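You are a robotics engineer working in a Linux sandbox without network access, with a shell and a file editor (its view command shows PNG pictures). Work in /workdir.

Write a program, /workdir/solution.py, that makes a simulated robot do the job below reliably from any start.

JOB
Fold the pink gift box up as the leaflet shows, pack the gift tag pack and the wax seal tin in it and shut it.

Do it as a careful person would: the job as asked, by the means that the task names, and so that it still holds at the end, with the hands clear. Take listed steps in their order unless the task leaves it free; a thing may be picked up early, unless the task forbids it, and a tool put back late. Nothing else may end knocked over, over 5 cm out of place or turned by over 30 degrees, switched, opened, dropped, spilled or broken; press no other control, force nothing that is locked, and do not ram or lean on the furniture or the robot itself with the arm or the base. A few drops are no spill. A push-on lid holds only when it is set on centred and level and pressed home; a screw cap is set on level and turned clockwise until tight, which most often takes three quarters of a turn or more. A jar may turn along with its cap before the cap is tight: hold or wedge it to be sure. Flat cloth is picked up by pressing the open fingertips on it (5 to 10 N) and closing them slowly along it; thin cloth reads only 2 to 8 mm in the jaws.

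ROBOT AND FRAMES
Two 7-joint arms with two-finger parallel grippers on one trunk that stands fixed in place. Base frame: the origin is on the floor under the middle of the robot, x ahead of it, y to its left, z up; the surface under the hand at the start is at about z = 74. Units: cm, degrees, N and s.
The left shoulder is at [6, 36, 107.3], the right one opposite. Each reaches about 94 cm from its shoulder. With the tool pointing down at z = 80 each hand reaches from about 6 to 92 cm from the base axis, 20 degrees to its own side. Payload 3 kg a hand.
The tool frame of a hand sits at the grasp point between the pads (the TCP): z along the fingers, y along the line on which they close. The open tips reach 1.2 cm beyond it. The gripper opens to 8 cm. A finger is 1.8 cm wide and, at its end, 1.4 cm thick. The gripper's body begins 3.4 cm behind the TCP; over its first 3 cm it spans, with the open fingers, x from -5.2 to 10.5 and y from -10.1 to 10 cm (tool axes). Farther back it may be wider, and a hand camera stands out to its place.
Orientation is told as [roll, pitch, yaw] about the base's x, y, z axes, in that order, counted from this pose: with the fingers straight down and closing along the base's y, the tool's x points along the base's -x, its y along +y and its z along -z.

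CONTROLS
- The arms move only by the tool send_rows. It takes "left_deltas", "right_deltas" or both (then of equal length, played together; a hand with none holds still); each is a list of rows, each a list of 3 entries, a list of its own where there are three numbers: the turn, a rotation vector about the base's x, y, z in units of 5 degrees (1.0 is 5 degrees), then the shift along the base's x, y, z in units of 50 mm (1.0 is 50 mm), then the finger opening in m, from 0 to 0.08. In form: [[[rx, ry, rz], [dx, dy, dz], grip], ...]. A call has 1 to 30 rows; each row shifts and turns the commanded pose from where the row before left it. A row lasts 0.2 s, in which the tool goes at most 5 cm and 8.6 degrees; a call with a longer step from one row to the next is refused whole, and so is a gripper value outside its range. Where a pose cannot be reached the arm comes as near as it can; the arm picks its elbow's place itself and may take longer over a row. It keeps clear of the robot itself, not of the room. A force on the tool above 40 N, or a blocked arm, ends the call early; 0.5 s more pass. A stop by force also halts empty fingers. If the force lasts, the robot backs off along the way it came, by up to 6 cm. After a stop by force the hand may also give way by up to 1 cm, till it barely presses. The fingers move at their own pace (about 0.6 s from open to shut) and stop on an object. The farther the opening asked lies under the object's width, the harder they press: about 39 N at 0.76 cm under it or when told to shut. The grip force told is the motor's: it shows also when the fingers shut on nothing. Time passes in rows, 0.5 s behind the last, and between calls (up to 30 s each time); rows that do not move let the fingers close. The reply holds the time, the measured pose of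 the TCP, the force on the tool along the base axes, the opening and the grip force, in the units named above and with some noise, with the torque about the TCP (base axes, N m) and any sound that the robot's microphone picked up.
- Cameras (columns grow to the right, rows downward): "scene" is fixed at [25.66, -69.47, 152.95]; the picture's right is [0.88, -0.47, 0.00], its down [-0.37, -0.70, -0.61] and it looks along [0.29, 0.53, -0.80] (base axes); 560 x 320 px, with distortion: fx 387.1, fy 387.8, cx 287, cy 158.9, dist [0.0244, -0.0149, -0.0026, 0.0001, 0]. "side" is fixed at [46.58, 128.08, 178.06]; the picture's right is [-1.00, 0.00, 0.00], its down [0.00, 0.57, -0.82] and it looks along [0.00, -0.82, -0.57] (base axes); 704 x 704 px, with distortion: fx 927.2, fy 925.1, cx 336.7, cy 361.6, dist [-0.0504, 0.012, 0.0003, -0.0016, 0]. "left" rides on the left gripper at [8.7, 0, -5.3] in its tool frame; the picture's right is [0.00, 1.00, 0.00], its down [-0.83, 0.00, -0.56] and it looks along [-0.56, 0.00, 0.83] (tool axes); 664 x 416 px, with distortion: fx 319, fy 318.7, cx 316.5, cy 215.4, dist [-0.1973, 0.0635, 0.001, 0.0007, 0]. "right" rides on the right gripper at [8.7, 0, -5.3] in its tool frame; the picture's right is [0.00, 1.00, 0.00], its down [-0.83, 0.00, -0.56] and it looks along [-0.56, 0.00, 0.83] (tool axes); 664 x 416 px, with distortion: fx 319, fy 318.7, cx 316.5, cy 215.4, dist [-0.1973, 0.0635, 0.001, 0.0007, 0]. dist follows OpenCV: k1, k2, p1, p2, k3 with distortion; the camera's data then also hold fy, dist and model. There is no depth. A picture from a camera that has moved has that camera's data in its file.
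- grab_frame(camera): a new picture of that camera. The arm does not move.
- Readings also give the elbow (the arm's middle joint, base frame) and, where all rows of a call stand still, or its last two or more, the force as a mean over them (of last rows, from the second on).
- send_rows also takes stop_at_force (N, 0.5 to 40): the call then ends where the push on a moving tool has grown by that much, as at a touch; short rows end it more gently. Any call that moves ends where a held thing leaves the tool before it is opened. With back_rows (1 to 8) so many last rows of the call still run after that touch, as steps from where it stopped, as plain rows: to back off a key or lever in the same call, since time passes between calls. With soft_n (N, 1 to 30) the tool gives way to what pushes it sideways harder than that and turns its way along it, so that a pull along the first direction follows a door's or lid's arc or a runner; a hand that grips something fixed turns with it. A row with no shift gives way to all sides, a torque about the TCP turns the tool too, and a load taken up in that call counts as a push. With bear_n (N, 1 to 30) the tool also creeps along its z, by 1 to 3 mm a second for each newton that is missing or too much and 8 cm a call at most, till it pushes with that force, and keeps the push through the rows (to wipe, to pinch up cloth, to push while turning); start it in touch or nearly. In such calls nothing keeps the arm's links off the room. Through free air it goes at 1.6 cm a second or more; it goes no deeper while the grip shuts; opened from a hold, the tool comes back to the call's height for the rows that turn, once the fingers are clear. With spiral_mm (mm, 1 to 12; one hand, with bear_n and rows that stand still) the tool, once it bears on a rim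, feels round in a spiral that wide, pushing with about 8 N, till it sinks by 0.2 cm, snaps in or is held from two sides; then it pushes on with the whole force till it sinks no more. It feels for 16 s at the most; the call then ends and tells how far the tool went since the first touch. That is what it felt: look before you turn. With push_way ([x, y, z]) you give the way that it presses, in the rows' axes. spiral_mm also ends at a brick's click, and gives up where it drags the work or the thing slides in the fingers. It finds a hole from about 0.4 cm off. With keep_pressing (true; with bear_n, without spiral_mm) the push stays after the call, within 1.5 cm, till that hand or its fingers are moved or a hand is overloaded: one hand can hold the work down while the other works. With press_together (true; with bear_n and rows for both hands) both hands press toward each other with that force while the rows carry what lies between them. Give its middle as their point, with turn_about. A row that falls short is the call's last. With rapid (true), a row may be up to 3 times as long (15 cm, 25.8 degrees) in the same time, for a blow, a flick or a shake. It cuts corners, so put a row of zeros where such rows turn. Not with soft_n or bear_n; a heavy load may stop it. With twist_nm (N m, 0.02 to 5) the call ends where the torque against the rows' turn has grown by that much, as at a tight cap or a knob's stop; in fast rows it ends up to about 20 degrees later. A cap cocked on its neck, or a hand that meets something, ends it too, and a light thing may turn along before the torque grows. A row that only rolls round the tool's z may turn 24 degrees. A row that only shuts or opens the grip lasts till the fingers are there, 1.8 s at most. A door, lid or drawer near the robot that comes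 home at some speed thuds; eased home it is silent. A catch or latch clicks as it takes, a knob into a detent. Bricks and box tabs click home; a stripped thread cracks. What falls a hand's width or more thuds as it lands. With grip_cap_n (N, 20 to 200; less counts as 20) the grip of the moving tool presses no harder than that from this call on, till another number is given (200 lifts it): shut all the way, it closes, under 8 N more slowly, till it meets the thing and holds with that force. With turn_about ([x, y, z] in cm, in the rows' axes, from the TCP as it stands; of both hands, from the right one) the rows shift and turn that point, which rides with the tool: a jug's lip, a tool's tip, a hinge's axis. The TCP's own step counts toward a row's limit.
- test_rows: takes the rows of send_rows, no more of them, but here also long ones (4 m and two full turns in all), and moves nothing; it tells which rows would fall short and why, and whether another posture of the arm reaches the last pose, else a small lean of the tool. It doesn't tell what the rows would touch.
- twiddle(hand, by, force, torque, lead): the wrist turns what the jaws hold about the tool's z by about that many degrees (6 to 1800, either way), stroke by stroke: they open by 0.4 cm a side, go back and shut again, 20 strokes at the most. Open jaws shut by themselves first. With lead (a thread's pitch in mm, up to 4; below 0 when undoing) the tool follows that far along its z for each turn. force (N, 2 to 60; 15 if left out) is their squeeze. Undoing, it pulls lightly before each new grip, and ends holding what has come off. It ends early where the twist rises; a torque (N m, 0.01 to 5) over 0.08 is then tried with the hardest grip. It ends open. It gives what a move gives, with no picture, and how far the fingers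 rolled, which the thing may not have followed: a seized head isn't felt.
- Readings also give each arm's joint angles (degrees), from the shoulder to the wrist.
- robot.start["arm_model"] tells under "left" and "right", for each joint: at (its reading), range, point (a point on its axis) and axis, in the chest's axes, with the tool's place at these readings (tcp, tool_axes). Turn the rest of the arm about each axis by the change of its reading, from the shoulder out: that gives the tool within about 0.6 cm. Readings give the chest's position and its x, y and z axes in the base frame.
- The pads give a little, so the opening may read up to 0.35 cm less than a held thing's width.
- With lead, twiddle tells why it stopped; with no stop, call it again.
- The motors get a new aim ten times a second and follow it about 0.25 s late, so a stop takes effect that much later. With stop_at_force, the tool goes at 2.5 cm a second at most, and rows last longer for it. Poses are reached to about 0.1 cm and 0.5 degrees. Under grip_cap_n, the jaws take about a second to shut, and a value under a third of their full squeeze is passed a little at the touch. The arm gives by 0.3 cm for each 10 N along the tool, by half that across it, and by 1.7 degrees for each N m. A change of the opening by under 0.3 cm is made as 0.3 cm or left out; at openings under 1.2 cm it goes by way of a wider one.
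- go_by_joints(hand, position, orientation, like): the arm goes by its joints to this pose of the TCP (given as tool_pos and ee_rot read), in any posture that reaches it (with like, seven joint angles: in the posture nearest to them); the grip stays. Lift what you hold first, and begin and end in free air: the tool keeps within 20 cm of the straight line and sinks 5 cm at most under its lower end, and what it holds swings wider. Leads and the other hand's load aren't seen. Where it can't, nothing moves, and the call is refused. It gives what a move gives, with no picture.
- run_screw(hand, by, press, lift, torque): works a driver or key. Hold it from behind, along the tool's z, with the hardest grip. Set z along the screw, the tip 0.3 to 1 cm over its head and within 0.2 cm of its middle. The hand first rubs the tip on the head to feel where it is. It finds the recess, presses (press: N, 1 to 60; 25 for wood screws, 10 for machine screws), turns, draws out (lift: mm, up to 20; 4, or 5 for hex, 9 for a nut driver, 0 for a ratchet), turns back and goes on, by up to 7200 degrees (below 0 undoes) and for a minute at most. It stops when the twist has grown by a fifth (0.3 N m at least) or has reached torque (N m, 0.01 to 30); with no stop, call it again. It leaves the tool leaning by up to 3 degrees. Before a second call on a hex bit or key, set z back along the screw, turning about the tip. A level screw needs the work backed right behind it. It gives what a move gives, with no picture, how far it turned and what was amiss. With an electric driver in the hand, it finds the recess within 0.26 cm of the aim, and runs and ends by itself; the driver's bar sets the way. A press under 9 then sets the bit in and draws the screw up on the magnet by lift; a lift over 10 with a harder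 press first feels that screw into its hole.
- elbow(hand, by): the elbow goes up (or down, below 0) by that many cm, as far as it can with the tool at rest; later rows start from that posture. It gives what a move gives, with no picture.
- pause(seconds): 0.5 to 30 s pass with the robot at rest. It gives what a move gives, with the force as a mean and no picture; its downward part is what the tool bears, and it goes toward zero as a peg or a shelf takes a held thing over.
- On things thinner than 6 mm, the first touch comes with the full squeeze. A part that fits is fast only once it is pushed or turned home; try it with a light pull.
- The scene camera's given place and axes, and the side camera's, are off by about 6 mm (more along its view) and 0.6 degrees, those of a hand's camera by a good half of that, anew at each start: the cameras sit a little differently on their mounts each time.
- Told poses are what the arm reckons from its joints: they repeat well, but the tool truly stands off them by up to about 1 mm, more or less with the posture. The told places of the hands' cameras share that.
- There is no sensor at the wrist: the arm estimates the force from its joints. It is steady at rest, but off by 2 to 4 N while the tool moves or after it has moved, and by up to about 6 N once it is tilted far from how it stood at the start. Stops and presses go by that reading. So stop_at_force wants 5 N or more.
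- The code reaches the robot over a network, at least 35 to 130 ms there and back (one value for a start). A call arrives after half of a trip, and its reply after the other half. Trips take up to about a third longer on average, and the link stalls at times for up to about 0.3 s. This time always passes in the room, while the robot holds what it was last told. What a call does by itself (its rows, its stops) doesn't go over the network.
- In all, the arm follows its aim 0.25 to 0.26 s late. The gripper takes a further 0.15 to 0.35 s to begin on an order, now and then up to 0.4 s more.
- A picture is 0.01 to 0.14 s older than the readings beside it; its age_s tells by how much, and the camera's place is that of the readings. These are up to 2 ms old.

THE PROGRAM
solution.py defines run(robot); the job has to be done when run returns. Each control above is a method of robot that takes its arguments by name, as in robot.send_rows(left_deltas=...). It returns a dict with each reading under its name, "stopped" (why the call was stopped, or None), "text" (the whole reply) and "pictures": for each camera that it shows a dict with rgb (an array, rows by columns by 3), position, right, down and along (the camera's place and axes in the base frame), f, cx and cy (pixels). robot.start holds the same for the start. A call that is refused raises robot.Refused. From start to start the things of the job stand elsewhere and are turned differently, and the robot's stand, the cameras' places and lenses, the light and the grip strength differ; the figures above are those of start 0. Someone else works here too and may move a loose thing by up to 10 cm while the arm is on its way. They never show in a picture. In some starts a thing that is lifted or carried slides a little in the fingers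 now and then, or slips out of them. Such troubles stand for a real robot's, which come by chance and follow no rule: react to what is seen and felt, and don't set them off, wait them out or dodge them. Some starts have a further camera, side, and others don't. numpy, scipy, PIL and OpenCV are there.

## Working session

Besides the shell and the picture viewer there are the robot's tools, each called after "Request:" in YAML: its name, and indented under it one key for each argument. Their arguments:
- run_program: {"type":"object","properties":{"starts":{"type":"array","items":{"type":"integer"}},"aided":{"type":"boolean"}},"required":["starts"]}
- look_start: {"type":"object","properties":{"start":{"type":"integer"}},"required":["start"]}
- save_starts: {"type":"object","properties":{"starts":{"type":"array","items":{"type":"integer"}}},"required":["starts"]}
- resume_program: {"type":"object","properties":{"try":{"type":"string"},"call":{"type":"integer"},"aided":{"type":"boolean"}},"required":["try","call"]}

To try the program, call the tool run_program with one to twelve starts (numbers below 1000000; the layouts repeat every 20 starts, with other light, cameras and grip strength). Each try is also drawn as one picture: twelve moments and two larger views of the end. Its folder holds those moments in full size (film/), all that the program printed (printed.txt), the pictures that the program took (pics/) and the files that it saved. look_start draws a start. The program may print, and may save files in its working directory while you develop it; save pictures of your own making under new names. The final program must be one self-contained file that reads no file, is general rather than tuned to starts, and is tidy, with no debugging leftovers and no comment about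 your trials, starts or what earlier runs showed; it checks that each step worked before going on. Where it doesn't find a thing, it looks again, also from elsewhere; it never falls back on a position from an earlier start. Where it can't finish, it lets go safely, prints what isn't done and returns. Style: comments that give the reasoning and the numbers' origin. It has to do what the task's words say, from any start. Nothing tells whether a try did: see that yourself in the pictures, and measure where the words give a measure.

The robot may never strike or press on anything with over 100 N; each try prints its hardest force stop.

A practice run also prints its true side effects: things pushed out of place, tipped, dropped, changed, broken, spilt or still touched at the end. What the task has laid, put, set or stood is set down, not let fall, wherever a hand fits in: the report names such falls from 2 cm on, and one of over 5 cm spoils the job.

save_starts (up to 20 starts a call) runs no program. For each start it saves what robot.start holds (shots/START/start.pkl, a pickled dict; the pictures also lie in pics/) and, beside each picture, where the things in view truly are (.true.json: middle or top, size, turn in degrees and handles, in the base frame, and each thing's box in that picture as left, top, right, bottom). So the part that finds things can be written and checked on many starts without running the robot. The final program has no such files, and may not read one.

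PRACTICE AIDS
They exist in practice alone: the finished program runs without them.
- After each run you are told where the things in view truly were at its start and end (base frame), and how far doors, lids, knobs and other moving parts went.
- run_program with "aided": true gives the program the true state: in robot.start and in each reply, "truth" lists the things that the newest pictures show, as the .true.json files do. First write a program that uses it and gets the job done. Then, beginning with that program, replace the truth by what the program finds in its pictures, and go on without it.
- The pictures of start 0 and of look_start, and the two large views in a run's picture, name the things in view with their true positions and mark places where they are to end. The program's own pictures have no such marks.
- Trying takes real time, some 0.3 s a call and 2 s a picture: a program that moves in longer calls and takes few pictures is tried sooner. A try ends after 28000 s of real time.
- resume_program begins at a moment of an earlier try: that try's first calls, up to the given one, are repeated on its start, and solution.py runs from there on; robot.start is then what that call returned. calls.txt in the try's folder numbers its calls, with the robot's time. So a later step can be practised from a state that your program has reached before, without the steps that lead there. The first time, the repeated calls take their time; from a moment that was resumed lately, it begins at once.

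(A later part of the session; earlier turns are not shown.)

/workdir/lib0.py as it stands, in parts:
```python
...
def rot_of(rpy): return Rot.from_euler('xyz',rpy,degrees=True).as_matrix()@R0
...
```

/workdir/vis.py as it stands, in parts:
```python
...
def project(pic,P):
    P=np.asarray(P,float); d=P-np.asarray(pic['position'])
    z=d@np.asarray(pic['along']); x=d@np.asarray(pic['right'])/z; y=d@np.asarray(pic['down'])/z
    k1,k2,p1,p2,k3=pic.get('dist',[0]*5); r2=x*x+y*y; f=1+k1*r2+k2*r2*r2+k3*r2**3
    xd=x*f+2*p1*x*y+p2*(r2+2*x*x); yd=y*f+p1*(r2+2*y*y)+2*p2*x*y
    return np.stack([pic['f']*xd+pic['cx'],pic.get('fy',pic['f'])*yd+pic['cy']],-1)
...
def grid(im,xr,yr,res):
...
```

Request:
run_program:
  starts: [4]
  aided: true

```text
start 4: the program ran to its end; ended at 18 s after 14 calls; force stops 2, the hardest at 51 N; side effects: none; picture: runs/003_start4/film.png
truly, at the start (base frame, cm): pink gift box middle [47.8, -7.8, 74.1], turned -180.0 degrees; gift tag pack middle [37.2, 15.1, 74.8], turned -24.0 degrees; pink gift box inside top [47.8, -8.0, 74.3], turned -180.0 degrees; wax seal tin middle [51.5, 15.2, 74.8], turned -75.0 degrees; pink gift box back wall middle [47.8, -17.6, 74.1], turned to -0.0 degrees (shut 90.0, open 0.0); pink gift box lid middle [47.9, -26.9, 74.1], turned to 0.0 degrees (shut 90.0, open 0.0); pink gift box left back ear middle [58.1, -17.5, 74.1], turned to 0.0 degrees (shut 90.0, open 0.0); pink gift box left lid wing middle [57.2, -27.1, 74.1], turned to 0.0 degrees (shut 90.0, open 0.0); pink gift box right back ear middle [37.5, -17.6, 74.1], turned to 0.0 degrees (shut 90.0, open 0.0); pink gift box right lid wing middle [38.6, -27.3, 74.1], turned to 0.0 degrees (shut 90.0, open 0.0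); pink gift box lid flap middle [48.0, -35.8, 74.1], turned to 0.0 degrees (shut 90.0, open 0.0); pink gift box left side middle [58.1, -7.7, 74.1], turned to 0.0 degrees (shut 90.0, open 0.0); pink gift box right side middle [37.4, -7.9, 74.1], turned to 0.0 degrees (shut 90.0, open 0.0); pink gift box front wall middle [47.7, 2.0, 74.1], turned to -0.0 degrees (shut 90.0, open 0.0); pink gift box left front ear middle [58.0, 2.3, 74.1], turned to -0.0 degrees (shut 90.0, open 0.0); pink gift box wall top middle [47.7, 4.5, 74.1], turned to -0.0 degrees (shut 90.0, open 0.0)
truly, at the end (base frame, cm): pink gift box middle [47.8, -7.8, 74.1], turned -180.0 degrees; gift tag pack middle [37.2, 15.1, 74.8], turned -24.0 degrees; pink gift box inside top [47.8, -8.0, 74.3], turned -180.0 degrees; wax seal tin middle [51.5, 15.2, 74.8], turned -75.0 degrees; pink gift box front wall middle [47.7, 2.0, 74.1], turned to -0.0 degrees (shut 90.0, open 0.0); pink gift box wall top middle [47.7, 4.5, 74.1], turned to -0.0 degrees (shut 90.0, open 0.0); pink gift box inner wall middle [47.6, 7.0, 74.1], turned to 0.0 degrees (shut 90.0, open 0.0); pink gift box right front ear middle [37.4, 2.2, 74.1], turned to -0.0 degrees (shut 90.0, open 0.0); pink gift box left front ear middle [58.0, 2.3, 74.1], turned to -0.0 degrees (shut 90.0, open 0.0); pink gift box right side middle [37.4, -7.9, 74.1], turned to 0.0 degrees (shut 90.0, open 0.0); pink gift box left side middle [58.1, -7.7, 74.1], turned to 0.0 degrees (shut 90.0, open 0.0); pink gift box back wall middle [47.8, -17.6, 74.1], turned to -0.0 degrees (shut 90.0, open 0.0); pink gift box left back ear middle [58.1, -17.5, 74.1], turned to 0.0 degrees (shut 90.0, open 0.0); pink gift box right back ear middle [37.5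, -17.6, 74.1], turned to 0.0 degrees (shut 90.0, open 0.0); iron type holder middle [69.0, 9.0, 75.0], turned -90.0 degrees; pink gift box lid middle [47.9, -26.9, 74.1], turned to 0.0 degrees (shut 90.0, open 0.0)
truly, parts that move: pink gift box back wall turns from 90 (shut) to 0 (open) degrees: -0 at the start, -0 to -0 on the way, -0 at the end; pink gift box lid turns from 90 (shut) to 0 (open) degrees: 0 at the start, 0 to 0 on the way, 0 at the end; pink gift box left back ear turns from 90 (shut) to 0 (open) degrees: 0 at the start, 0 to 0 on the way, 0 at the end; pink gift box left lid wing turns from 90 (shut) to 0 (open) degrees: 0 at the start, 0 to 0 on the way, 0 at the end; pink gift box right back ear turns from 90 (shut) to 0 (open) degrees: 0 at the start, 0 to 0 on the way, 0 at the end; pink gift box right lid wing turns from 90 (shut) to 0 (open) degrees: 0 at the start, 0 to 0 on the way, 0 at the end; pink gift box lid flap turns from 90 (shut) to 0 (open) degrees: 0 at the start, 0 to 0 on the way, 0 at the end; pink gift box left side turns from 90 (shut) to 0 (open) degrees: 0 at the start, 0 to 0 on the way, 0 at the end
[ 48.           1.25887739 100.24890449] [48.15, -4.78, 100.27] [0.1, -56.1, 89.7]
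stopped stopped in row 10 (left hand): the force on the tool passed its limit at 48 N (the readings are from after the stop) (hand on the other arm); the commanded pose is now the measured one
stopped stopped in row 4 (left hand): the force on the tool passed its limit at 51 N (the readings are from after the stop) (hand on the other arm); the commanded pose is now the measured one
time_s: 17.7
left_tool_pos: [46.5, 1.27, 95.86]
left_ee_rot: [-1.1, -3.8, -20.9]
left_contact_force: [-3.0, 2.4, -0.9]
left_moment: [-0.17, -0.08, -0.16]
left_opening: 0.0
left_grasp_force: 0.0
left_joint angles: [25.8, 4.7, 14.8, 132.0, -2.2, 39.5, 21.3]
left_elbow: [14.59, 29.5, 138.1]
right_tool_pos: [50.8, -7.16, 100.4]
right_ee_rot: [-2.0, -55.8, 90.0]
right_contact_force: [1.7, -4.8, -1.1]
right_moment: [0.16, -0.15, -0.23]
right_opening: 7.95
right_grasp_force: 0.2
right_joint angles: [31.2, -0.6, -9.2, 138.0, 80.2, 49.7, -127.5]
right_elbow: [13.31, -33.09, 139.0]
left joints allow a turn about the tool's z of: [230.0, -90.0]
chest position: [0.06, -0.02, 107.3]
chest axes: [[1.0, -0.0001, -0.0002], [0.0001, 1.0, 0.0003], [0.0002, -0.0003, 1.0]]
stops so far: 2, the hardest at 51 N
stopped in row 4 (left hand): the force on the tool passed its limit at 51 N (the readings are from after the stop) (hand on the other arm); the commanded pose is now the measured one
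```

```bash
cd /workdir; python3 -c "
import cv2,numpy as np
ims=[cv2.rotate(cv2.imread(f'runs/003_start4/a{i}.png'),cv2.ROTATE_180) for i in (0,1,2,3)]
cv2.imwrite('tmp/p.png',np.vstack([np.hstack(ims[:2]),np.hstack(ims[2:])]))
"
```

```text
(no output)
```

View /workdir/tmp/p.png

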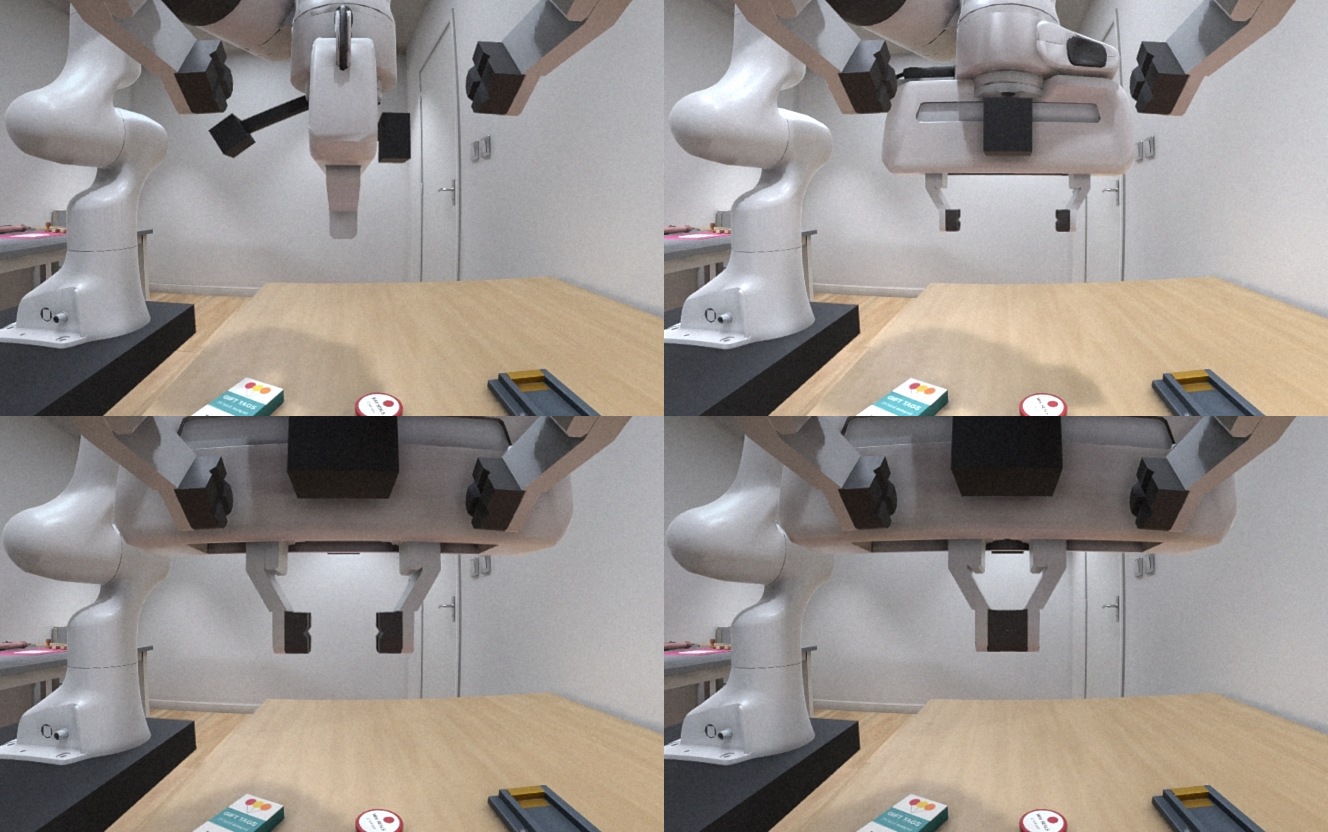

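View /workdir/runs/003_start4/film.png

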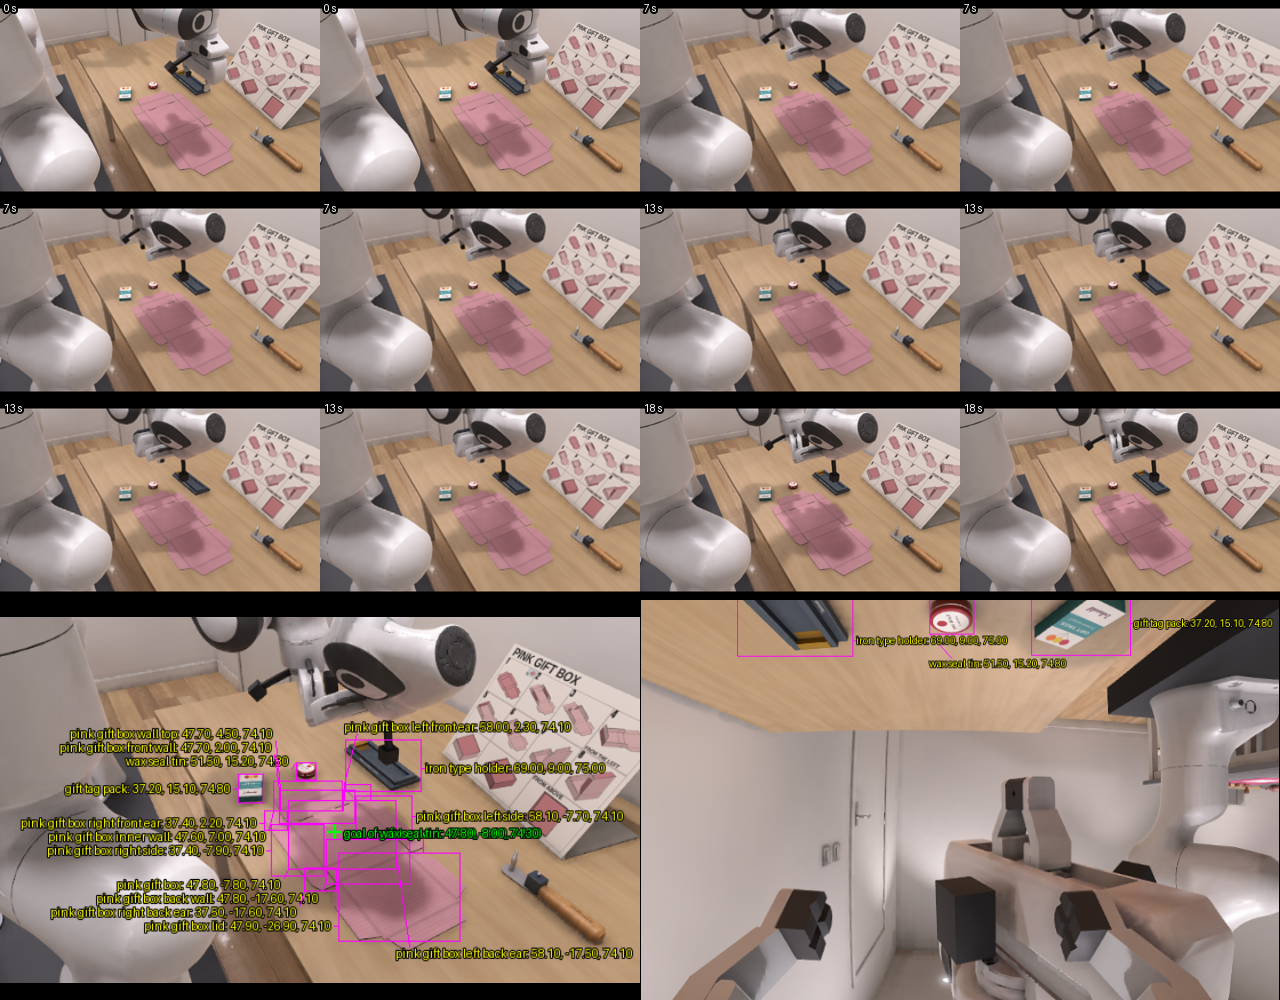

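```bash
cd /workdir; cat > tmp/m.py <<'EOF'
import sys; sys.path.insert(0,'/workdir')
from vis import *; from lib0 import *
def view(n,ax,off,ar,zr,res):
    pic=pickle.load(open(f'runs/003_start4/{n}.pkl','rb')); st=pickle.load(open(f'runs/003_start4/{n}_st.pkl','rb'))
    p=np.array(st['left_tool_pos']);R=rot_of(st['left_ee_rot']); print(st['left_opening'],(pic['position']-p)@R)
    A,Z=np.meshgrid(np.arange(*ar,res),np.arange(*zr,res))
    L=np.zeros(A.shape+(3,)); L[...,ax]=A; L[...,1-ax]=off; L[...,2]=Z
    uv=project(pic,L@R.T+p).astype(np.float32)
    im=cv2.remap(np.ascontiguousarray(pic['rgb'][:,:,::-1]),uv[...,0],uv[...,1],cv2.INTER_CUBIC)
    return grid(im,zr,ar,res)
a=view('a0',0,-0,(-12,13),(-20,3),.04)
b=view('a1',1,0,(-13,13),(-20,3),.04)
c=view('a2',1,-0.9,(-5,5),(-5,2),.0157)
d=view('a3',1,-0.9,(-5,5),(-5,2),.0157)
t=np.hstack([a,b]); u=np.hstack([c,d]); u=cv2.resize(u,(t.shape[1],u.shape[0]))
cv2.imwrite('tmp/p.png',np.vstack([t,u]))
EOF
python3 tmp/m.py
```

```text
8.01 [ 8.14993670e-03 -2.60600000e+01 -1.06001584e+00]
8.01 [-2.60581578e+01 -8.37549046e-03 -1.10545922e+00]
2.97 [-14.10969522  -0.05437403  -0.14472139]
0.0 [-14.08        -0.01986025  -0.04006957]
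```

View /workdir/tmp/p.png

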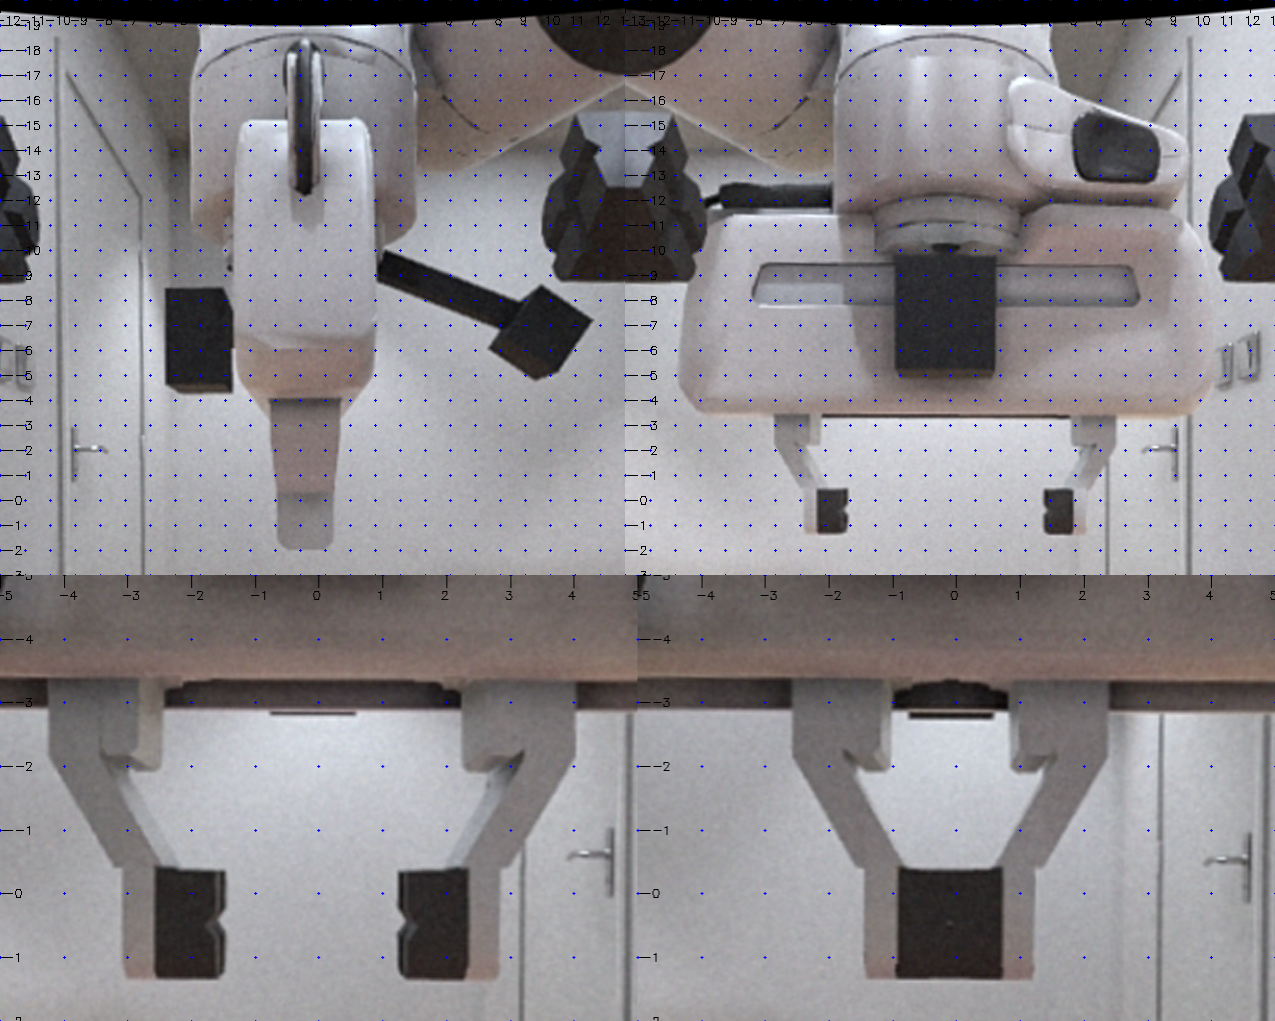

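```bash
cd /workdir; cat > lib1.py <<'EOF'
import numpy as np, cv2, pickle
from scipy.spatial.transform import Rotation as Rot
R0=np.diag([-1.,1,-1])
def rot_of(rpy): return Rot.from_euler('xyz',rpy,degrees=True).as_matrix()@R0
def rpy_of(R): return Rot.from_matrix(R@R0).as_euler('xyz',degrees=True)
def Rz(a): return Rot.from_euler('z',a,degrees=True).as_matrix()
def Ry(a): return Rot.from_euler('y',a,degrees=True).as_matrix()
def Rx(a): return Rot.from_euler('x',a,degrees=True).as_matrix()
CAM=np.array([8.7,0,-5.3])
np.set_printoptions(precision=2,suppress=True)
H=('left','right')
class B:
    def __init__(s,robot):
        s.r=robot; s.last=robot.start; s.g={h:min(8,s.last[h+'_opening']) for h in H}
        s.cmd={h:s.pose(h) for h in H}; s.n=0
    def pose(s,h): return np.array(s.last[h+'_tool_pos']),rot_of(s.last[h+'_ee_rot'])
    def F(s,h): return np.array(s.last[h+'_contact_force'])
    def rows(s,h,pts,step,astep):
        p0,Ra=s.cmd[h]; out=[]
        for w in pts:
            p=np.array(w[0],float); R=Ra if len(w)<2 or w[1] is None else w[1]
            if len(w)>2 and w[2] is not None: s.g[h]=w[2]
            d=p-p0; rv=Rot.from_matrix(R@Ra.T).as_rotvec(degrees=True)
            n=int(max(1,np.ceil(np.linalg.norm(d)/step),np.ceil(np.linalg.norm(rv)/astep)))
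            out+=[[list(rv/n/5),list(d/n/5),s.g[h]/100] for i in range(n)]
            p0,Ra=p,R
        s.cmd[h]=(p0,Ra); return out
    def path(s,h,pts,step=4.5,astep=8,**kw):
        rows=s.rows(h,pts,step,astep)
        for i in range(0,len(rows),30):
            s.last=s.r.send_rows(**{h+'_deltas':rows[i:i+30]},**kw)
            if s.last['stopped']:
                print('  stopped:',s.last['stopped']); s.cmd[h]=s.pose(h); break
        return s.last
    def both(s,pl,pr,step=4.5,astep=8,**kw):
        a=s.rows('left',pl,step,astep); b=s.rows('right',pr,step,astep)
        n=max(len(a),len(b))
        a+=[[[0,0,0],[0,0,0],s.g['left']/100]]*(n-len(a)); b+=[[[0,0,0],[0,0,0],s.g['right']/100]]*(n-len(b))
        for i in range(0,n,30):
            s.last=s.r.send_rows(left_deltas=a[i:i+30],right_deltas=b[i:i+30],**kw)
            if s.last['stopped']:
                print('  stopped:',s.last['stopped']); s.cmd={h:s.pose(h) for h in H}; break
        return s.last
    def move(s,h,p,R=None,g=None,**kw): return s.path(h,[(p,R,g)],**kw)
    def rel(s,h,d,**kw): return s.move(h,s.cmd[h][0]+np.array(d),**kw)
    def show(s,h,tag=''):
        print(tag,h,'t',s.last['time_s'],'pos',s.last[h+'_tool_pos'],'cmd',s.cmd[h][0],'rot',s.last[h+'_ee_rot'],'F',s.last[h+'_contact_force'],'op',s.last[h+'_opening'])
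    def pic(s,c,name=None):
        r=s.r.grab_frame(camera=c); s.truth={t['name'].replace('pink gift box ',''):t for t in r.get('truth',[])}
        if name:
            pickle.dump(r['pictures'][c],open(name+'.pkl','wb'))
            cv2.imwrite(name+'.png',r['pictures'][c]['rgb'][:,:,::-1])
        return r
    def ang(s,c,name=None):
        s.pic(c,name); T=s.truth; b=T.get('pink gift box',{})
        print('   ANG',name,{k:t['now'] for k,t in T.items() if 'now' in t and (abs(t['now'])>0.5)},b.get('centre'),b.get('yaw'),b.get('tilt'))
EOF
cat lib1.py > solution.py; cat >> solution.py <<'EOF'
def run(robot):
    b=B(robot)
    RL=Rx(-10)@Rz(-90)@R0; RR=Rx(10)@Rz(90)@R0
    b.both([([47.8,20,95],RL,0)],[([61,-20,95],RR,0)])
    b.both([([45,-1,76.5],RL,0)],[([63,-14,78],RR,0)])
    b.rel('left',[0,0,-2],stop_at_force=8,step=.2); b.show('left','touch')
    print(b.last['text'])
    b.rel('left',[0,0,-.3]); b.show('left','press')
    b.move('right',[63,-14,76.2])
    b.rel('right',[0,0,-2],stop_at_force=5,step=.2); b.show('right','touch')
    b.rel('right',[0,0,.05]); b.show('right','up')
    z=b.cmd['right'][0][2]
    b.ang('side','s0')
    b.rel('right',[-2.5,0,0],stop_at_force=5,step=.1); b.show('right','edge');b.show('left')
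    b.ang('side','s1')
    x=b.cmd['right'][0][0]
    for i,a in enumerate([5,10,20,30,45,60,75,90]):
        a=np.radians(a)
        b.move('right',[x-4.35*(1-np.cos(a))-.05,-14,z+min(4.35*np.sin(a),2.0)],step=.2); b.show('right')
        b.ang('right' if i%2 else 'side',f'r{i}')
    b.rel('right',[5,0,0],step=1); b.ang('side','rel')
    robot.pause(seconds=10); b.ang('side','rel2')
EOF
```

```text
(no output)
```

Request:
run_program:
  starts: [4]
  aided: true

```text
start 4: the program ran to its end; ended at 42 s after 30 calls; force stops 0; side effects: gift box is still touched; picture: runs/004_start4/film.png
truly, at the start (base frame, cm): pink gift box middle [47.8, -7.8, 74.1], turned -180.0 degrees; gift tag pack middle [37.2, 15.1, 74.8], turned -24.0 degrees; pink gift box inside top [47.8, -8.0, 74.3], turned -180.0 degrees; wax seal tin middle [51.5, 15.2, 74.8], turned -75.0 degrees; pink gift box back wall middle [47.8, -17.6, 74.1], turned to -0.0 degrees (shut 90.0, open 0.0); pink gift box lid middle [47.9, -26.9, 74.1], turned to 0.0 degrees (shut 90.0, open 0.0); pink gift box left back ear middle [58.1, -17.5, 74.1], turned to 0.0 degrees (shut 90.0, open 0.0); pink gift box left lid wing middle [57.2, -27.1, 74.1], turned to 0.0 degrees (shut 90.0, open 0.0); pink gift box right back ear middle [37.5, -17.6, 74.1], turned to 0.0 degrees (shut 90.0, open 0.0); pink gift box right lid wing middle [38.6, -27.3, 74.1], turned to 0.0 degrees (shut 90.0, open 0.0); pink gift box lid flap middle [48.0, -35.8, 74.1], turned to 0.0 degrees (shut 90.0, open 0.0); pink gift box left side middle [58.1, -7.7, 74.1], turned to 0.0 degrees (shut 90.0, open 0.0); pink gift box right side middle [37.4, -7.9, 74.1], turned to 0.0 degrees (shut 90.0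, open 0.0); pink gift box front wall middle [47.7, 2.0, 74.1], turned to -0.0 degrees (shut 90.0, open 0.0); pink gift box left front ear middle [58.0, 2.3, 74.1], turned to -0.0 degrees (shut 90.0, open 0.0); pink gift box wall top middle [47.7, 4.5, 74.1], turned to -0.0 degrees (shut 90.0, open 0.0)
truly, at the end (base frame, cm): pink gift box middle [46.8, -7.8, 74.2], turned 179.0 degrees; gift tag pack middle [37.2, 15.1, 74.8], turned -24.0 degrees; pink gift box inside top [46.8, -8.0, 74.3], turned 179.0 degrees; wax seal tin middle [51.5, 15.2, 74.8], turned -75.0 degrees; pink gift box front wall middle [46.9, 2.0, 74.2], turned to 0.1 degrees (shut 90.0, open 0.0); pink gift box wall top middle [46.9, 4.5, 74.2], turned to -0.0 degrees (shut 90.0, open 0.0); pink gift box left back ear middle [57.0, -17.6, 74.2], turned to 0.0 degrees (shut 90.0, open 0.0); pink gift box left side middle [57.1, -7.9, 74.2], turned to 0.3 degrees (shut 90.0, open 0.0); pink gift box inner wall middle [46.9, 7.0, 74.2], turned to -0.0 degrees (shut 90.0, open 0.0); pink gift box right front ear middle [36.6, 2.3, 74.2], turned to 0.1 degrees (shut 90.0, open 0.0); pink gift box right side middle [36.5, -7.7, 74.2], turned to 0.0 degrees (shut 90.0, open 0.0); pink gift box left front ear middle [57.2, 2.1, 74.2], turned to 0.0 degrees (shut 90.0, open 0.0); pink gift box left lid wing middle [55.9, -27.3, 74.1], turned to 0.0 degrees (shut 90.0, open 0.0); pink gift box back wall middle [46.7, -17.6, 74.2], turned to -0.1 degrees (shut 90.0, open 0.0); pink gift box right back ear middle [36.4, -17.5, 74.2], turned to 0.0 degrees (shut 90.0, open 0.0); pink gift box lid middle [46.6, -26.9, 74.1], turned to 0.0 degrees (shut 90.0, open 0.0)
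truly, parts that move: pink gift box back wall turns from 90 (shut) to 0 (open) degrees: -0 at the start, -0.1 to -0 on the way, -0.1 at the end; pink gift box lid turns from 90 (shut) to 0 (open) degrees: 0 at the start, 0 to 0.1 on the way, 0 at the end; pink gift box left back ear turns from 90 (shut) to 0 (open) degrees: 0 at the start, 0 to 0 on the way, 0 at the end; pink gift box left lid wing turns from 90 (shut) to 0 (open) degrees: 0 at the start, 0 to 0 on the way, 0 at the end; pink gift box right back ear turns from 90 (shut) to 0 (open) degrees: 0 at the start, 0 to 0 on the way, 0 at the end; pink gift box right lid wing turns from 90 (shut) to 0 (open) degrees: 0 at the start, 0 to 0 on the way, 0 at the end; pink gift box lid flap turns from 90 (shut) to 0 (open) degrees: 0 at the start, 0 to 0 on the way, 0 at the end; pink gift box left side turns from 90 (shut) to 0 (open) degrees: 0 at the start, 0 to 0.3 on the way, 0.3 at the end
 a turn about the tool's z of: [200.0, -220.0]
chest position: [-0.01, -0.0, 107.3]
chest axes: [[1.0, 0.0, 0.0], [0.0, 1.0, 0.0], [0.0, 0.0, 1.0]]
stopped in row 6 (left hand): the force on the tool changed by as much as was asked; the commanded pose now lies on the row's line, as far along as the tool got
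press left t 7.5 pos [44.99, -1.0, 75.66] cmd [44.98 -0.98 75.38] rot [0.1, -10.0, -90.0] F [-2.0, 1.3, 5.7] op 0.0
  stopped: stopped in row 7 (right hand): the force on the tool changed by as much as was asked; the commanded pose now lies on the row's line, as far along as the tool got
touch right t 10.4 pos [62.94, -14.04, 75.33] cmd [ 62.94 -14.04  75.33] rot [0.0, -10.2, 89.9] F [0.8, -1.6, -0.4] op 0.0
up right t 11.2 pos [62.94, -14.04, 75.32] cmd [ 62.94 -14.04  75.38] rot [0.0, -10.2, 89.9] F [0.8, -1.9, -0.1] op 0.0
   ANG s0 {} [47.8, -7.8, 74.2] -180.0 0
edge right t 16.9 pos [60.51, -14.04, 75.33] cmd [ 60.44 -14.04  75.38] rot [0.0, -10.2, 89.9] F [1.1, -1.1, 0.3] op 0.0
 left t 16.9 pos [44.99, -1.0, 75.68] cmd [44.98 -0.98 75.38] rot [0.1, -10.0, -90.0] F [-0.2, -0.2, -0.7] op 0.0
   ANG s1 {} [46.8, -7.8, 74.2] 180.0 0
 right t 18.1 pos [60.43, -13.97, 75.76] cmd [ 60.37 -14.    75.76] rot [0.0, -10.2, 89.9] F [0.3, -1.7, -0.8] op 0.0
   ANG r0 {} [46.7, -7.8, 74.2] 180.0 0
 right t 19.3 pos [60.35, -13.92, 76.09] cmd [ 60.32 -14.    76.14] rot [0.0, -10.2, 89.9] F [-0.2, -1.4, -1.8] op 0.0
   ANG r1 {} [46.7, -7.8, 74.2] 180.0 0
 right t 20.8 pos [60.17, -14.01, 76.85] cmd [ 60.13 -14.    76.87] rot [0.0, -10.2, 89.9] F [-0.7, -1.0, -1.5] op 0.0
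   ANG r2 {} [46.7, -7.8, 74.2] 180.0 0
 right t 22.3 pos [59.91, -13.94, 77.38] cmd [ 59.81 -14.    77.38] rot [0.0, -10.2, 89.9] F [0.7, -1.2, -0.7] op 0.0
   ANG r3 {} [46.8, -7.8, 74.2] 180.0 0
 right t 23.9 pos [59.18, -13.95, 77.37] cmd [ 59.12 -14.    77.38] rot [0.0, -10.2, 89.9] F [1.9, 0.2, 0.6] op 0.0
   ANG r4 {} [46.8, -7.8, 74.2] 179.0 0
 right t 25.6 pos [58.25, -13.96, 77.35] cmd [ 58.22 -14.    77.38] rot [0.0, -10.2, 89.9] F [1.7, -0.3, -0.4] op 0.0
   ANG r5 {} [46.8, -7.8, 74.2] 179.0 0
 right t 27.6 pos [57.23, -13.92, 77.35] cmd [ 57.17 -14.    77.38] rot [0.0, -10.2, 89.9] F [0.6, 0.2, 0.2] op 0.0
   ANG r6 {} [46.8, -7.8, 74.2] 179.0 0
 right t 29.5 pos [56.15, -13.95, 77.37] cmd [ 56.04 -14.    77.38] rot [0.0, -10.2, 89.9] F [1.6, 0.1, 0.0] op 0.0
   ANG r7 {} [46.8, -7.8, 74.2] 179.0 0
   ANG rel {} [46.8, -7.8, 74.2] 179.0 0
   ANG rel2 {} [46.8, -7.8, 74.2] 179.0 0
```

```bash
cd /workdir; cat lib1.py > solution.py; cat >> solution.py <<'EOF'
def run(robot):
    b=B(robot)
    RL=Rx(-10)@Rz(-90)@R0; RR=Rx(10)@Rz(90)@R0
    b.both([([47.8,20,95],RL,0)],[([61,-20,95],RR,0)])
    b.both([([50,-1,76.2],RL,0)],[([63,-14,78],RR,0)])
    b.path('left',[([50,-1,76.2],)]*3,bear_n=15,keep_pressing=True,push_way=[0,0,-1]); b.show('left','press')
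    print(b.last['text'][-600:])
    b.move('right',[62.5,-14,76.0]); b.show('left')
    b.rel('right',[0,0,-2],stop_at_force=5,step=.1); b.show('right','touch');b.show('left')
    b.rel('right',[0,0,.05]); b.show('right','up')
    z=b.cmd['right'][0][2]
    b.rel('right',[-1.5,0,0],stop_at_force=5,step=.1); b.show('right','edge');b.show('left')
    b.ang('side','s1')
    x=b.cmd['right'][0][0]
    for i,a in enumerate([5,10,20,30,45,60,75,90]):
        a=np.radians(a)
        b.move('right',[x-4.35*(1-np.cos(a))-.1,-14,z+min(4.35*np.sin(a),2.0)],step=.2); b.show('right')
        b.ang('right' if i%2 else 'side',f'r{i}')
    b.show('left')
    b.rel('right',[5,0,0],step=1); b.ang('side','rel')
    robot.pause(seconds=10); b.ang('side','rel2')
EOF
```

```text
(no output)
```

Request:
run_program:
  starts: [4]
  aided: true

```text
start 4: the program ran to its end; ended at 40 s after 28 calls; force stops 1, the hardest at 40 N; side effects: gift box is still touched; picture: runs/005_start4/film.png
truly, at the start (base frame, cm): pink gift box middle [47.8, -7.8, 74.1], turned -180.0 degrees; gift tag pack middle [37.2, 15.1, 74.8], turned -24.0 degrees; pink gift box inside top [47.8, -8.0, 74.3], turned -180.0 degrees; wax seal tin middle [51.5, 15.2, 74.8], turned -75.0 degrees; pink gift box back wall middle [47.8, -17.6, 74.1], turned to -0.0 degrees (shut 90.0, open 0.0); pink gift box lid middle [47.9, -26.9, 74.1], turned to 0.0 degrees (shut 90.0, open 0.0); pink gift box left back ear middle [58.1, -17.5, 74.1], turned to 0.0 degrees (shut 90.0, open 0.0); pink gift box left lid wing middle [57.2, -27.1, 74.1], turned to 0.0 degrees (shut 90.0, open 0.0); pink gift box right back ear middle [37.5, -17.6, 74.1], turned to 0.0 degrees (shut 90.0,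 open 0.0); pink gift box right lid wing middle [38.6, -27.3, 74.1], turned to 0.0 degrees (shut 90.0, open 0.0); pink gift box lid flap middle [48.0, -35.8, 74.1], turned to 0.0 degrees (shut 90.0, open 0.0); pink gift box left side middle [58.1, -7.7, 74.1], turned to 0.0 degrees (shut 90.0, open 0.0); pink gift box right side middle [37.4, -7.9, 74.1], turned to 0.0 degrees (shut 90.0, open 0.0); pink gift box front wall middle [47.7, 2.0, 74.1], turned to -0.0 degrees (shut 90.0, open 0.0); pink gift box left front ear middle [58.0, 2.3, 74.1], turned to -0.0 degrees (shut 90.0, open 0.0); pink gift box wall top middle [47.7, 4.5, 74.1], turned to -0.0 degrees (shut 90.0, open 0.0)
truly, at the end (base frame, cm): pink gift box middle [46.6, -7.2, 74.2], turned 171.0 degrees; gift tag pack middle [37.2, 15.1, 74.8], turned -24.0 degrees; pink gift box inside top [46.5, -7.4, 74.3], turned 171.0 degrees; wax seal tin middle [51.5, 15.2, 74.8], turned -75.0 degrees; pink gift box front wall middle [48.1, 2.5, 74.2], turned to 0.8 degrees (shut 90.0, open 0.0); pink gift box wall top middle [48.5, 4.9, 74.2], turned to -0.0 degrees (shut 90.0, open 0.0); pink gift box left side middle [56.8, -8.8, 74.2], turned to 0.0 degrees (shut 90.0, open 0.0); pink gift box inner wall middle [48.8, 7.4, 74.3], turned to -0.0 degrees (shut 90.0, open 0.0); pink gift box left front ear middle [58.3, 1.1, 74.2], turned to 0.9 degrees (shut 90.0, open 0.0); pink gift box left back ear middle [55.2, -18.5, 74.2], turned to -0.0 degrees (shut 90.0, open 0.0); pink gift box right front ear middle [37.9, 4.3, 74.2], turned to 0.9 degrees (shut 90.0, open 0.0); pink gift box right side middle [36.4, -5.6, 74.2], turned to 0.0 degrees (shut 90.0, open 0.0); pink gift box back wall middle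 [45.1, -16.9, 74.2], turned to -0.1 degrees (shut 90.0, open 0.0); pink gift box left lid wing middle [52.8, -27.8, 74.1], turned to 0.0 degrees (shut 90.0, open 0.0); pink gift box right back ear middle [34.9, -15.3, 74.2], turned to -0.0 degrees (shut 90.0, open 0.0); iron type holder middle [69.0, 9.0, 75.0], turned -90.0 degrees
truly, parts that move: pink gift box back wall turns from 90 (shut) to 0 (open) degrees: -0 at the start, -0.8 to -0 on the way, -0.1 at the end; pink gift box lid turns from 90 (shut) to 0 (open) degrees: 0 at the start, -0.1 to 0.1 on the way, 0.1 at the end; pink gift box left back ear turns from 90 (shut) to 0 (open) degrees: 0 at the start, 0 to 0 on the way, -0 at the end; pink gift box left lid wing turns from 90 (shut) to 0 (open) degrees: 0 at the start, 0 to 0 on the way, 0 at the end; pink gift box right back ear turns from 90 (shut) to 0 (open) degrees: 0 at the start, 0 to 0 on the way, -0 at the end; pink gift box right lid wing turns from 90 (shut) to 0 (open) degrees: 0 at the start, 0 to 0 on the way, 0 at the end; pink gift box lid flap turns from 90 (shut) to 0 (open) degrees: 0 at the start, 0 to 0 on the way, 0 at the end; pink gift box left side turns from 90 (shut) to 0 (open) degrees: 0 at the start, 0 to 8.5 on the way, 0 at the end
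de': 1.0} [47.7, -7.8, 74.2] 180.0 0
 right t 15.5 pos [61.42, -14.04, 75.7] cmd [ 61.34 -14.    75.75] rot [0.0, -10.0, 89.9] F [2.4, 0.0, -1.5] op 0.0
   ANG r0 {'front wall': 0.7, 'left side': 1.9, 'right front ear': 0.6, 'back wall': -0.7} [47.7, -7.9, 74.2] 180.0 1
 right t 16.7 pos [61.39, -14.05, 76.09] cmd [ 61.29 -14.    76.13] rot [0.0, -9.9, 89.9] F [3.7, -2.1, -2.5] op 0.0
   ANG r1 {'front wall': 1.8, 'left side': 3.3, 'left front ear': 1.4, 'right front ear': 1.6, 'back wall': -0.8} [47.7, -7.9, 74.4] 180.0 2
 right t 18.2 pos [61.29, -14.08, 76.82] cmd [ 61.1  -14.    76.86] rot [-0.2, -9.9, 89.9] F [4.6, -2.6, -2.4] op 0.0
   ANG r2 {'front wall': 4.1, 'left side': 5.5, 'left front ear': 3.5, 'right front ear': 3.8, 'back wall': -0.8} [47.7, -7.9, 74.7] 179.0 4
 right t 19.8 pos [60.98, -14.15, 77.41] cmd [ 60.78 -14.    77.37] rot [-0.2, -9.9, 89.9] F [5.9, -3.5, -3.4] op 0.0
   ANG r3 {'front wall': 5.9, 'left side': 7.1, 'left front ear': 5.1, 'right front ear': 5.6, 'back wall': -0.8} [47.5, -7.8, 74.9] 178.0 6
 right t 21.3 pos [60.42, -14.34, 77.47] cmd [ 60.09 -14.    77.37] rot [-0.3, -9.8, 89.9] F [7.8, -5.4, -2.1] op 0.0
   ANG r4 {'front wall': 6.1, 'left side': 7.3, 'left front ear': 5.3, 'right front ear': 5.7, 'back wall': -0.8} [47.2, -7.6, 74.9] 177.0 6
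 right t 23.1 pos [59.67, -14.57, 77.51] cmd [ 59.19 -14.    77.37] rot [-0.4, -9.7, 89.9] F [11.6, -10.1, -0.2] op 0.0
   ANG r5 {'front wall': 6.0, 'left side': 8.5, 'left front ear': 5.1, 'right front ear': 5.6, 'back wall': -0.8} [46.8, -7.3, 74.9] 174.0 6
  stopped: stopped in row 6 (left hand): the force on the tool passed its limit at 40 N (the readings are from after the stop); the commanded pose is now the measured one
 right t 25.1 pos [58.56, -14.27, 77.41] cmd [ 58.56 -14.27  77.41] rot [0.0, -9.7, 90.2] F [0.4, 0.5, -0.9] op 0.0
   ANG r6 {'front wall': 0.8, 'left front ear': 0.9, 'right front ear': 0.9} [46.6, -7.2, 74.2] 171.0 0
 right t 27.5 pos [57.01, -14.04, 77.33] cmd [ 57.01 -14.    77.37] rot [-0.1, -9.8, 90.2] F [2.0, 1.1, -0.7] op 0.0
   ANG r7 {'front wall': 0.8, 'left front ear': 0.9, 'right front ear': 0.9} [46.6, -7.2, 74.2] 171.0 0
 left t 27.5 pos [49.93, -0.87, 75.67] cmd [50.  -1.  76.2] rot [0.1, -9.8, -90.2] F [-0.2, 0.3, -1.5] op 0.0
   ANG rel {'front wall': 0.8, 'left front ear': 0.9, 'right front ear': 0.9} [46.6, -7.2, 74.2] 171.0 0
   ANG rel2 {'front wall': 0.8, 'left front ear': 0.9, 'right front ear': 0.9} [46.6, -7.2, 74.2] 171.0 0
```

```bash
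cd /workdir; head -30 runs/005_start4/printed.txt; python3 -c "
import cv2,numpy as np
ims=[cv2.imread(f'runs/005_start4/{i}.png') for i in ('r3','r5')]
s=[cv2.resize(cv2.imread(f'runs/005_start4/{i}.png'),(664,664)) for i in ('r2','r4')]
cv2.imwrite('tmp/p.png',np.vstack([np.hstack(ims[:2]),np.hstack(s)]))
"
```

```text
press left t 6.3 pos [49.97, -1.0, 75.64] cmd [50.  -1.  76.2] rot [0.2, -9.9, -90.2] F [-5.8, 4.6, 17.8] op 0.0
8
left_joint angles: [32.4, 35.9, 7.3, 123.2, 13.0, 15.3, -64.4]
left_elbow: [26.68, 21.6, 128.1]
right_tool_pos: [62.95, -14.01, 78.02]
right_ee_rot: [0.1, -9.9, 89.9]
right_contact_force: [0.6, -0.2, -0.3]
right_mean force: [0.46, -0.15, -0.26]
right_moment: [0.09, 0.16, 0.09]
right_opening: 0.0
right_grasp_force: 25.7
right_joint angles: [13.1, 36.8, 7.1, 114.5, 11.8, 26.3, -81.7]
right_elbow: [30.6, -29.21, 127.7]
left joints allow a turn about the tool's z of: [200.0, -220.0]
chest position: [-0.05, 0.01, 107.3]
chest axes: [[1.0, 0.0, 0.0004], [0.0, 1.0, -0.0001], [-0.0004, 0.0001, 1.0]]
 left t 7.1 pos [49.98, -1.01, 75.64] cmd [50.  -1.  76.2] rot [0.2, -9.9, -90.2] F [-5.3, 5.2, 16.6] op 0.0
  stopped: stopped in row 11 (right hand): the force on the tool changed by as much as was asked; the commanded pose now lies on the row's line, as far along as the tool got
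touch right t 10.0 pos [62.45, -14.04, 75.32] cmd [ 62.45 -14.04  75.32] rot [0.1, -9.9, 89.9] F [1.2, -2.1, -1.0] op 0.0
 left t 10.0 pos [50.0, -1.02, 75.65] cmd [50.  -1.  76.2] rot [0.2, -9.9, -90.2] F [-5.0, 4.2, 15.7] op 0.0
up right t 10.8 pos [62.46, -14.04, 75.34] cmd [ 62.45 -14.04  75.37] rot [0.1, -9.9, 89.9] F [1.2, -2.0, -1.1] op 0.0
  stopped: stopped in row 13 (right hand): the force on the tool changed by as much as was asked; the commanded pose now lies on the row's line, as far along as the tool got
edge right t 14.2 pos [61.46, -13.96, 75.34] cmd [ 61.46 -13.96  75.34] rot [0.1, -9.9, 89.9] F [0.6, -1.8, -0.5] op 0.0
 left t 14.2 pos [50.01, -1.08, 75.65] cmd [50.  -1.  76.2] rot [0.2, -9.9, -90.3] F [-3.7, 2.8, 14.7] op 0.0
   ANG s1 {'left side': 1.0} [47.7, -7.8, 74.2] 180.0 0
 right t 15.5 pos [61.42, -14.04, 75.7] cmd [ 61.34 -14.    75.75] rot [0.0, -10.0, 89.9] F [2.4, 0.0, -1.5] op 0.0
   ANG r0 {'front wall': 0.7, 'left side': 1.9, 'right front ear': 0.6, 'back wall': -0.7} [47.7, -7.9, 74.2] 180.0 1
 right t 16.7 pos [61.39, -14.05, 76.09] cmd [ 61.29 -14.    76.13] rot [0.0, -9.9, 89.9] F [3.7, -2.1, -2.5] op 0.0
   ANG r1 {'front wall': 1.8, 'left side': 3.3, 'left front ear': 1.4, 'right front ear': 1.6, 'back wall': -0.8} [47.7, -7.9, 74.4] 180.0 2
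 right t 18.2 pos [61.29, -14.08, 76.82] cmd [ 61.1  -14.    76.86] rot [-0.2, -9.9, 89.9] F [4.6, -2.6, -2.4] op 0.0
```

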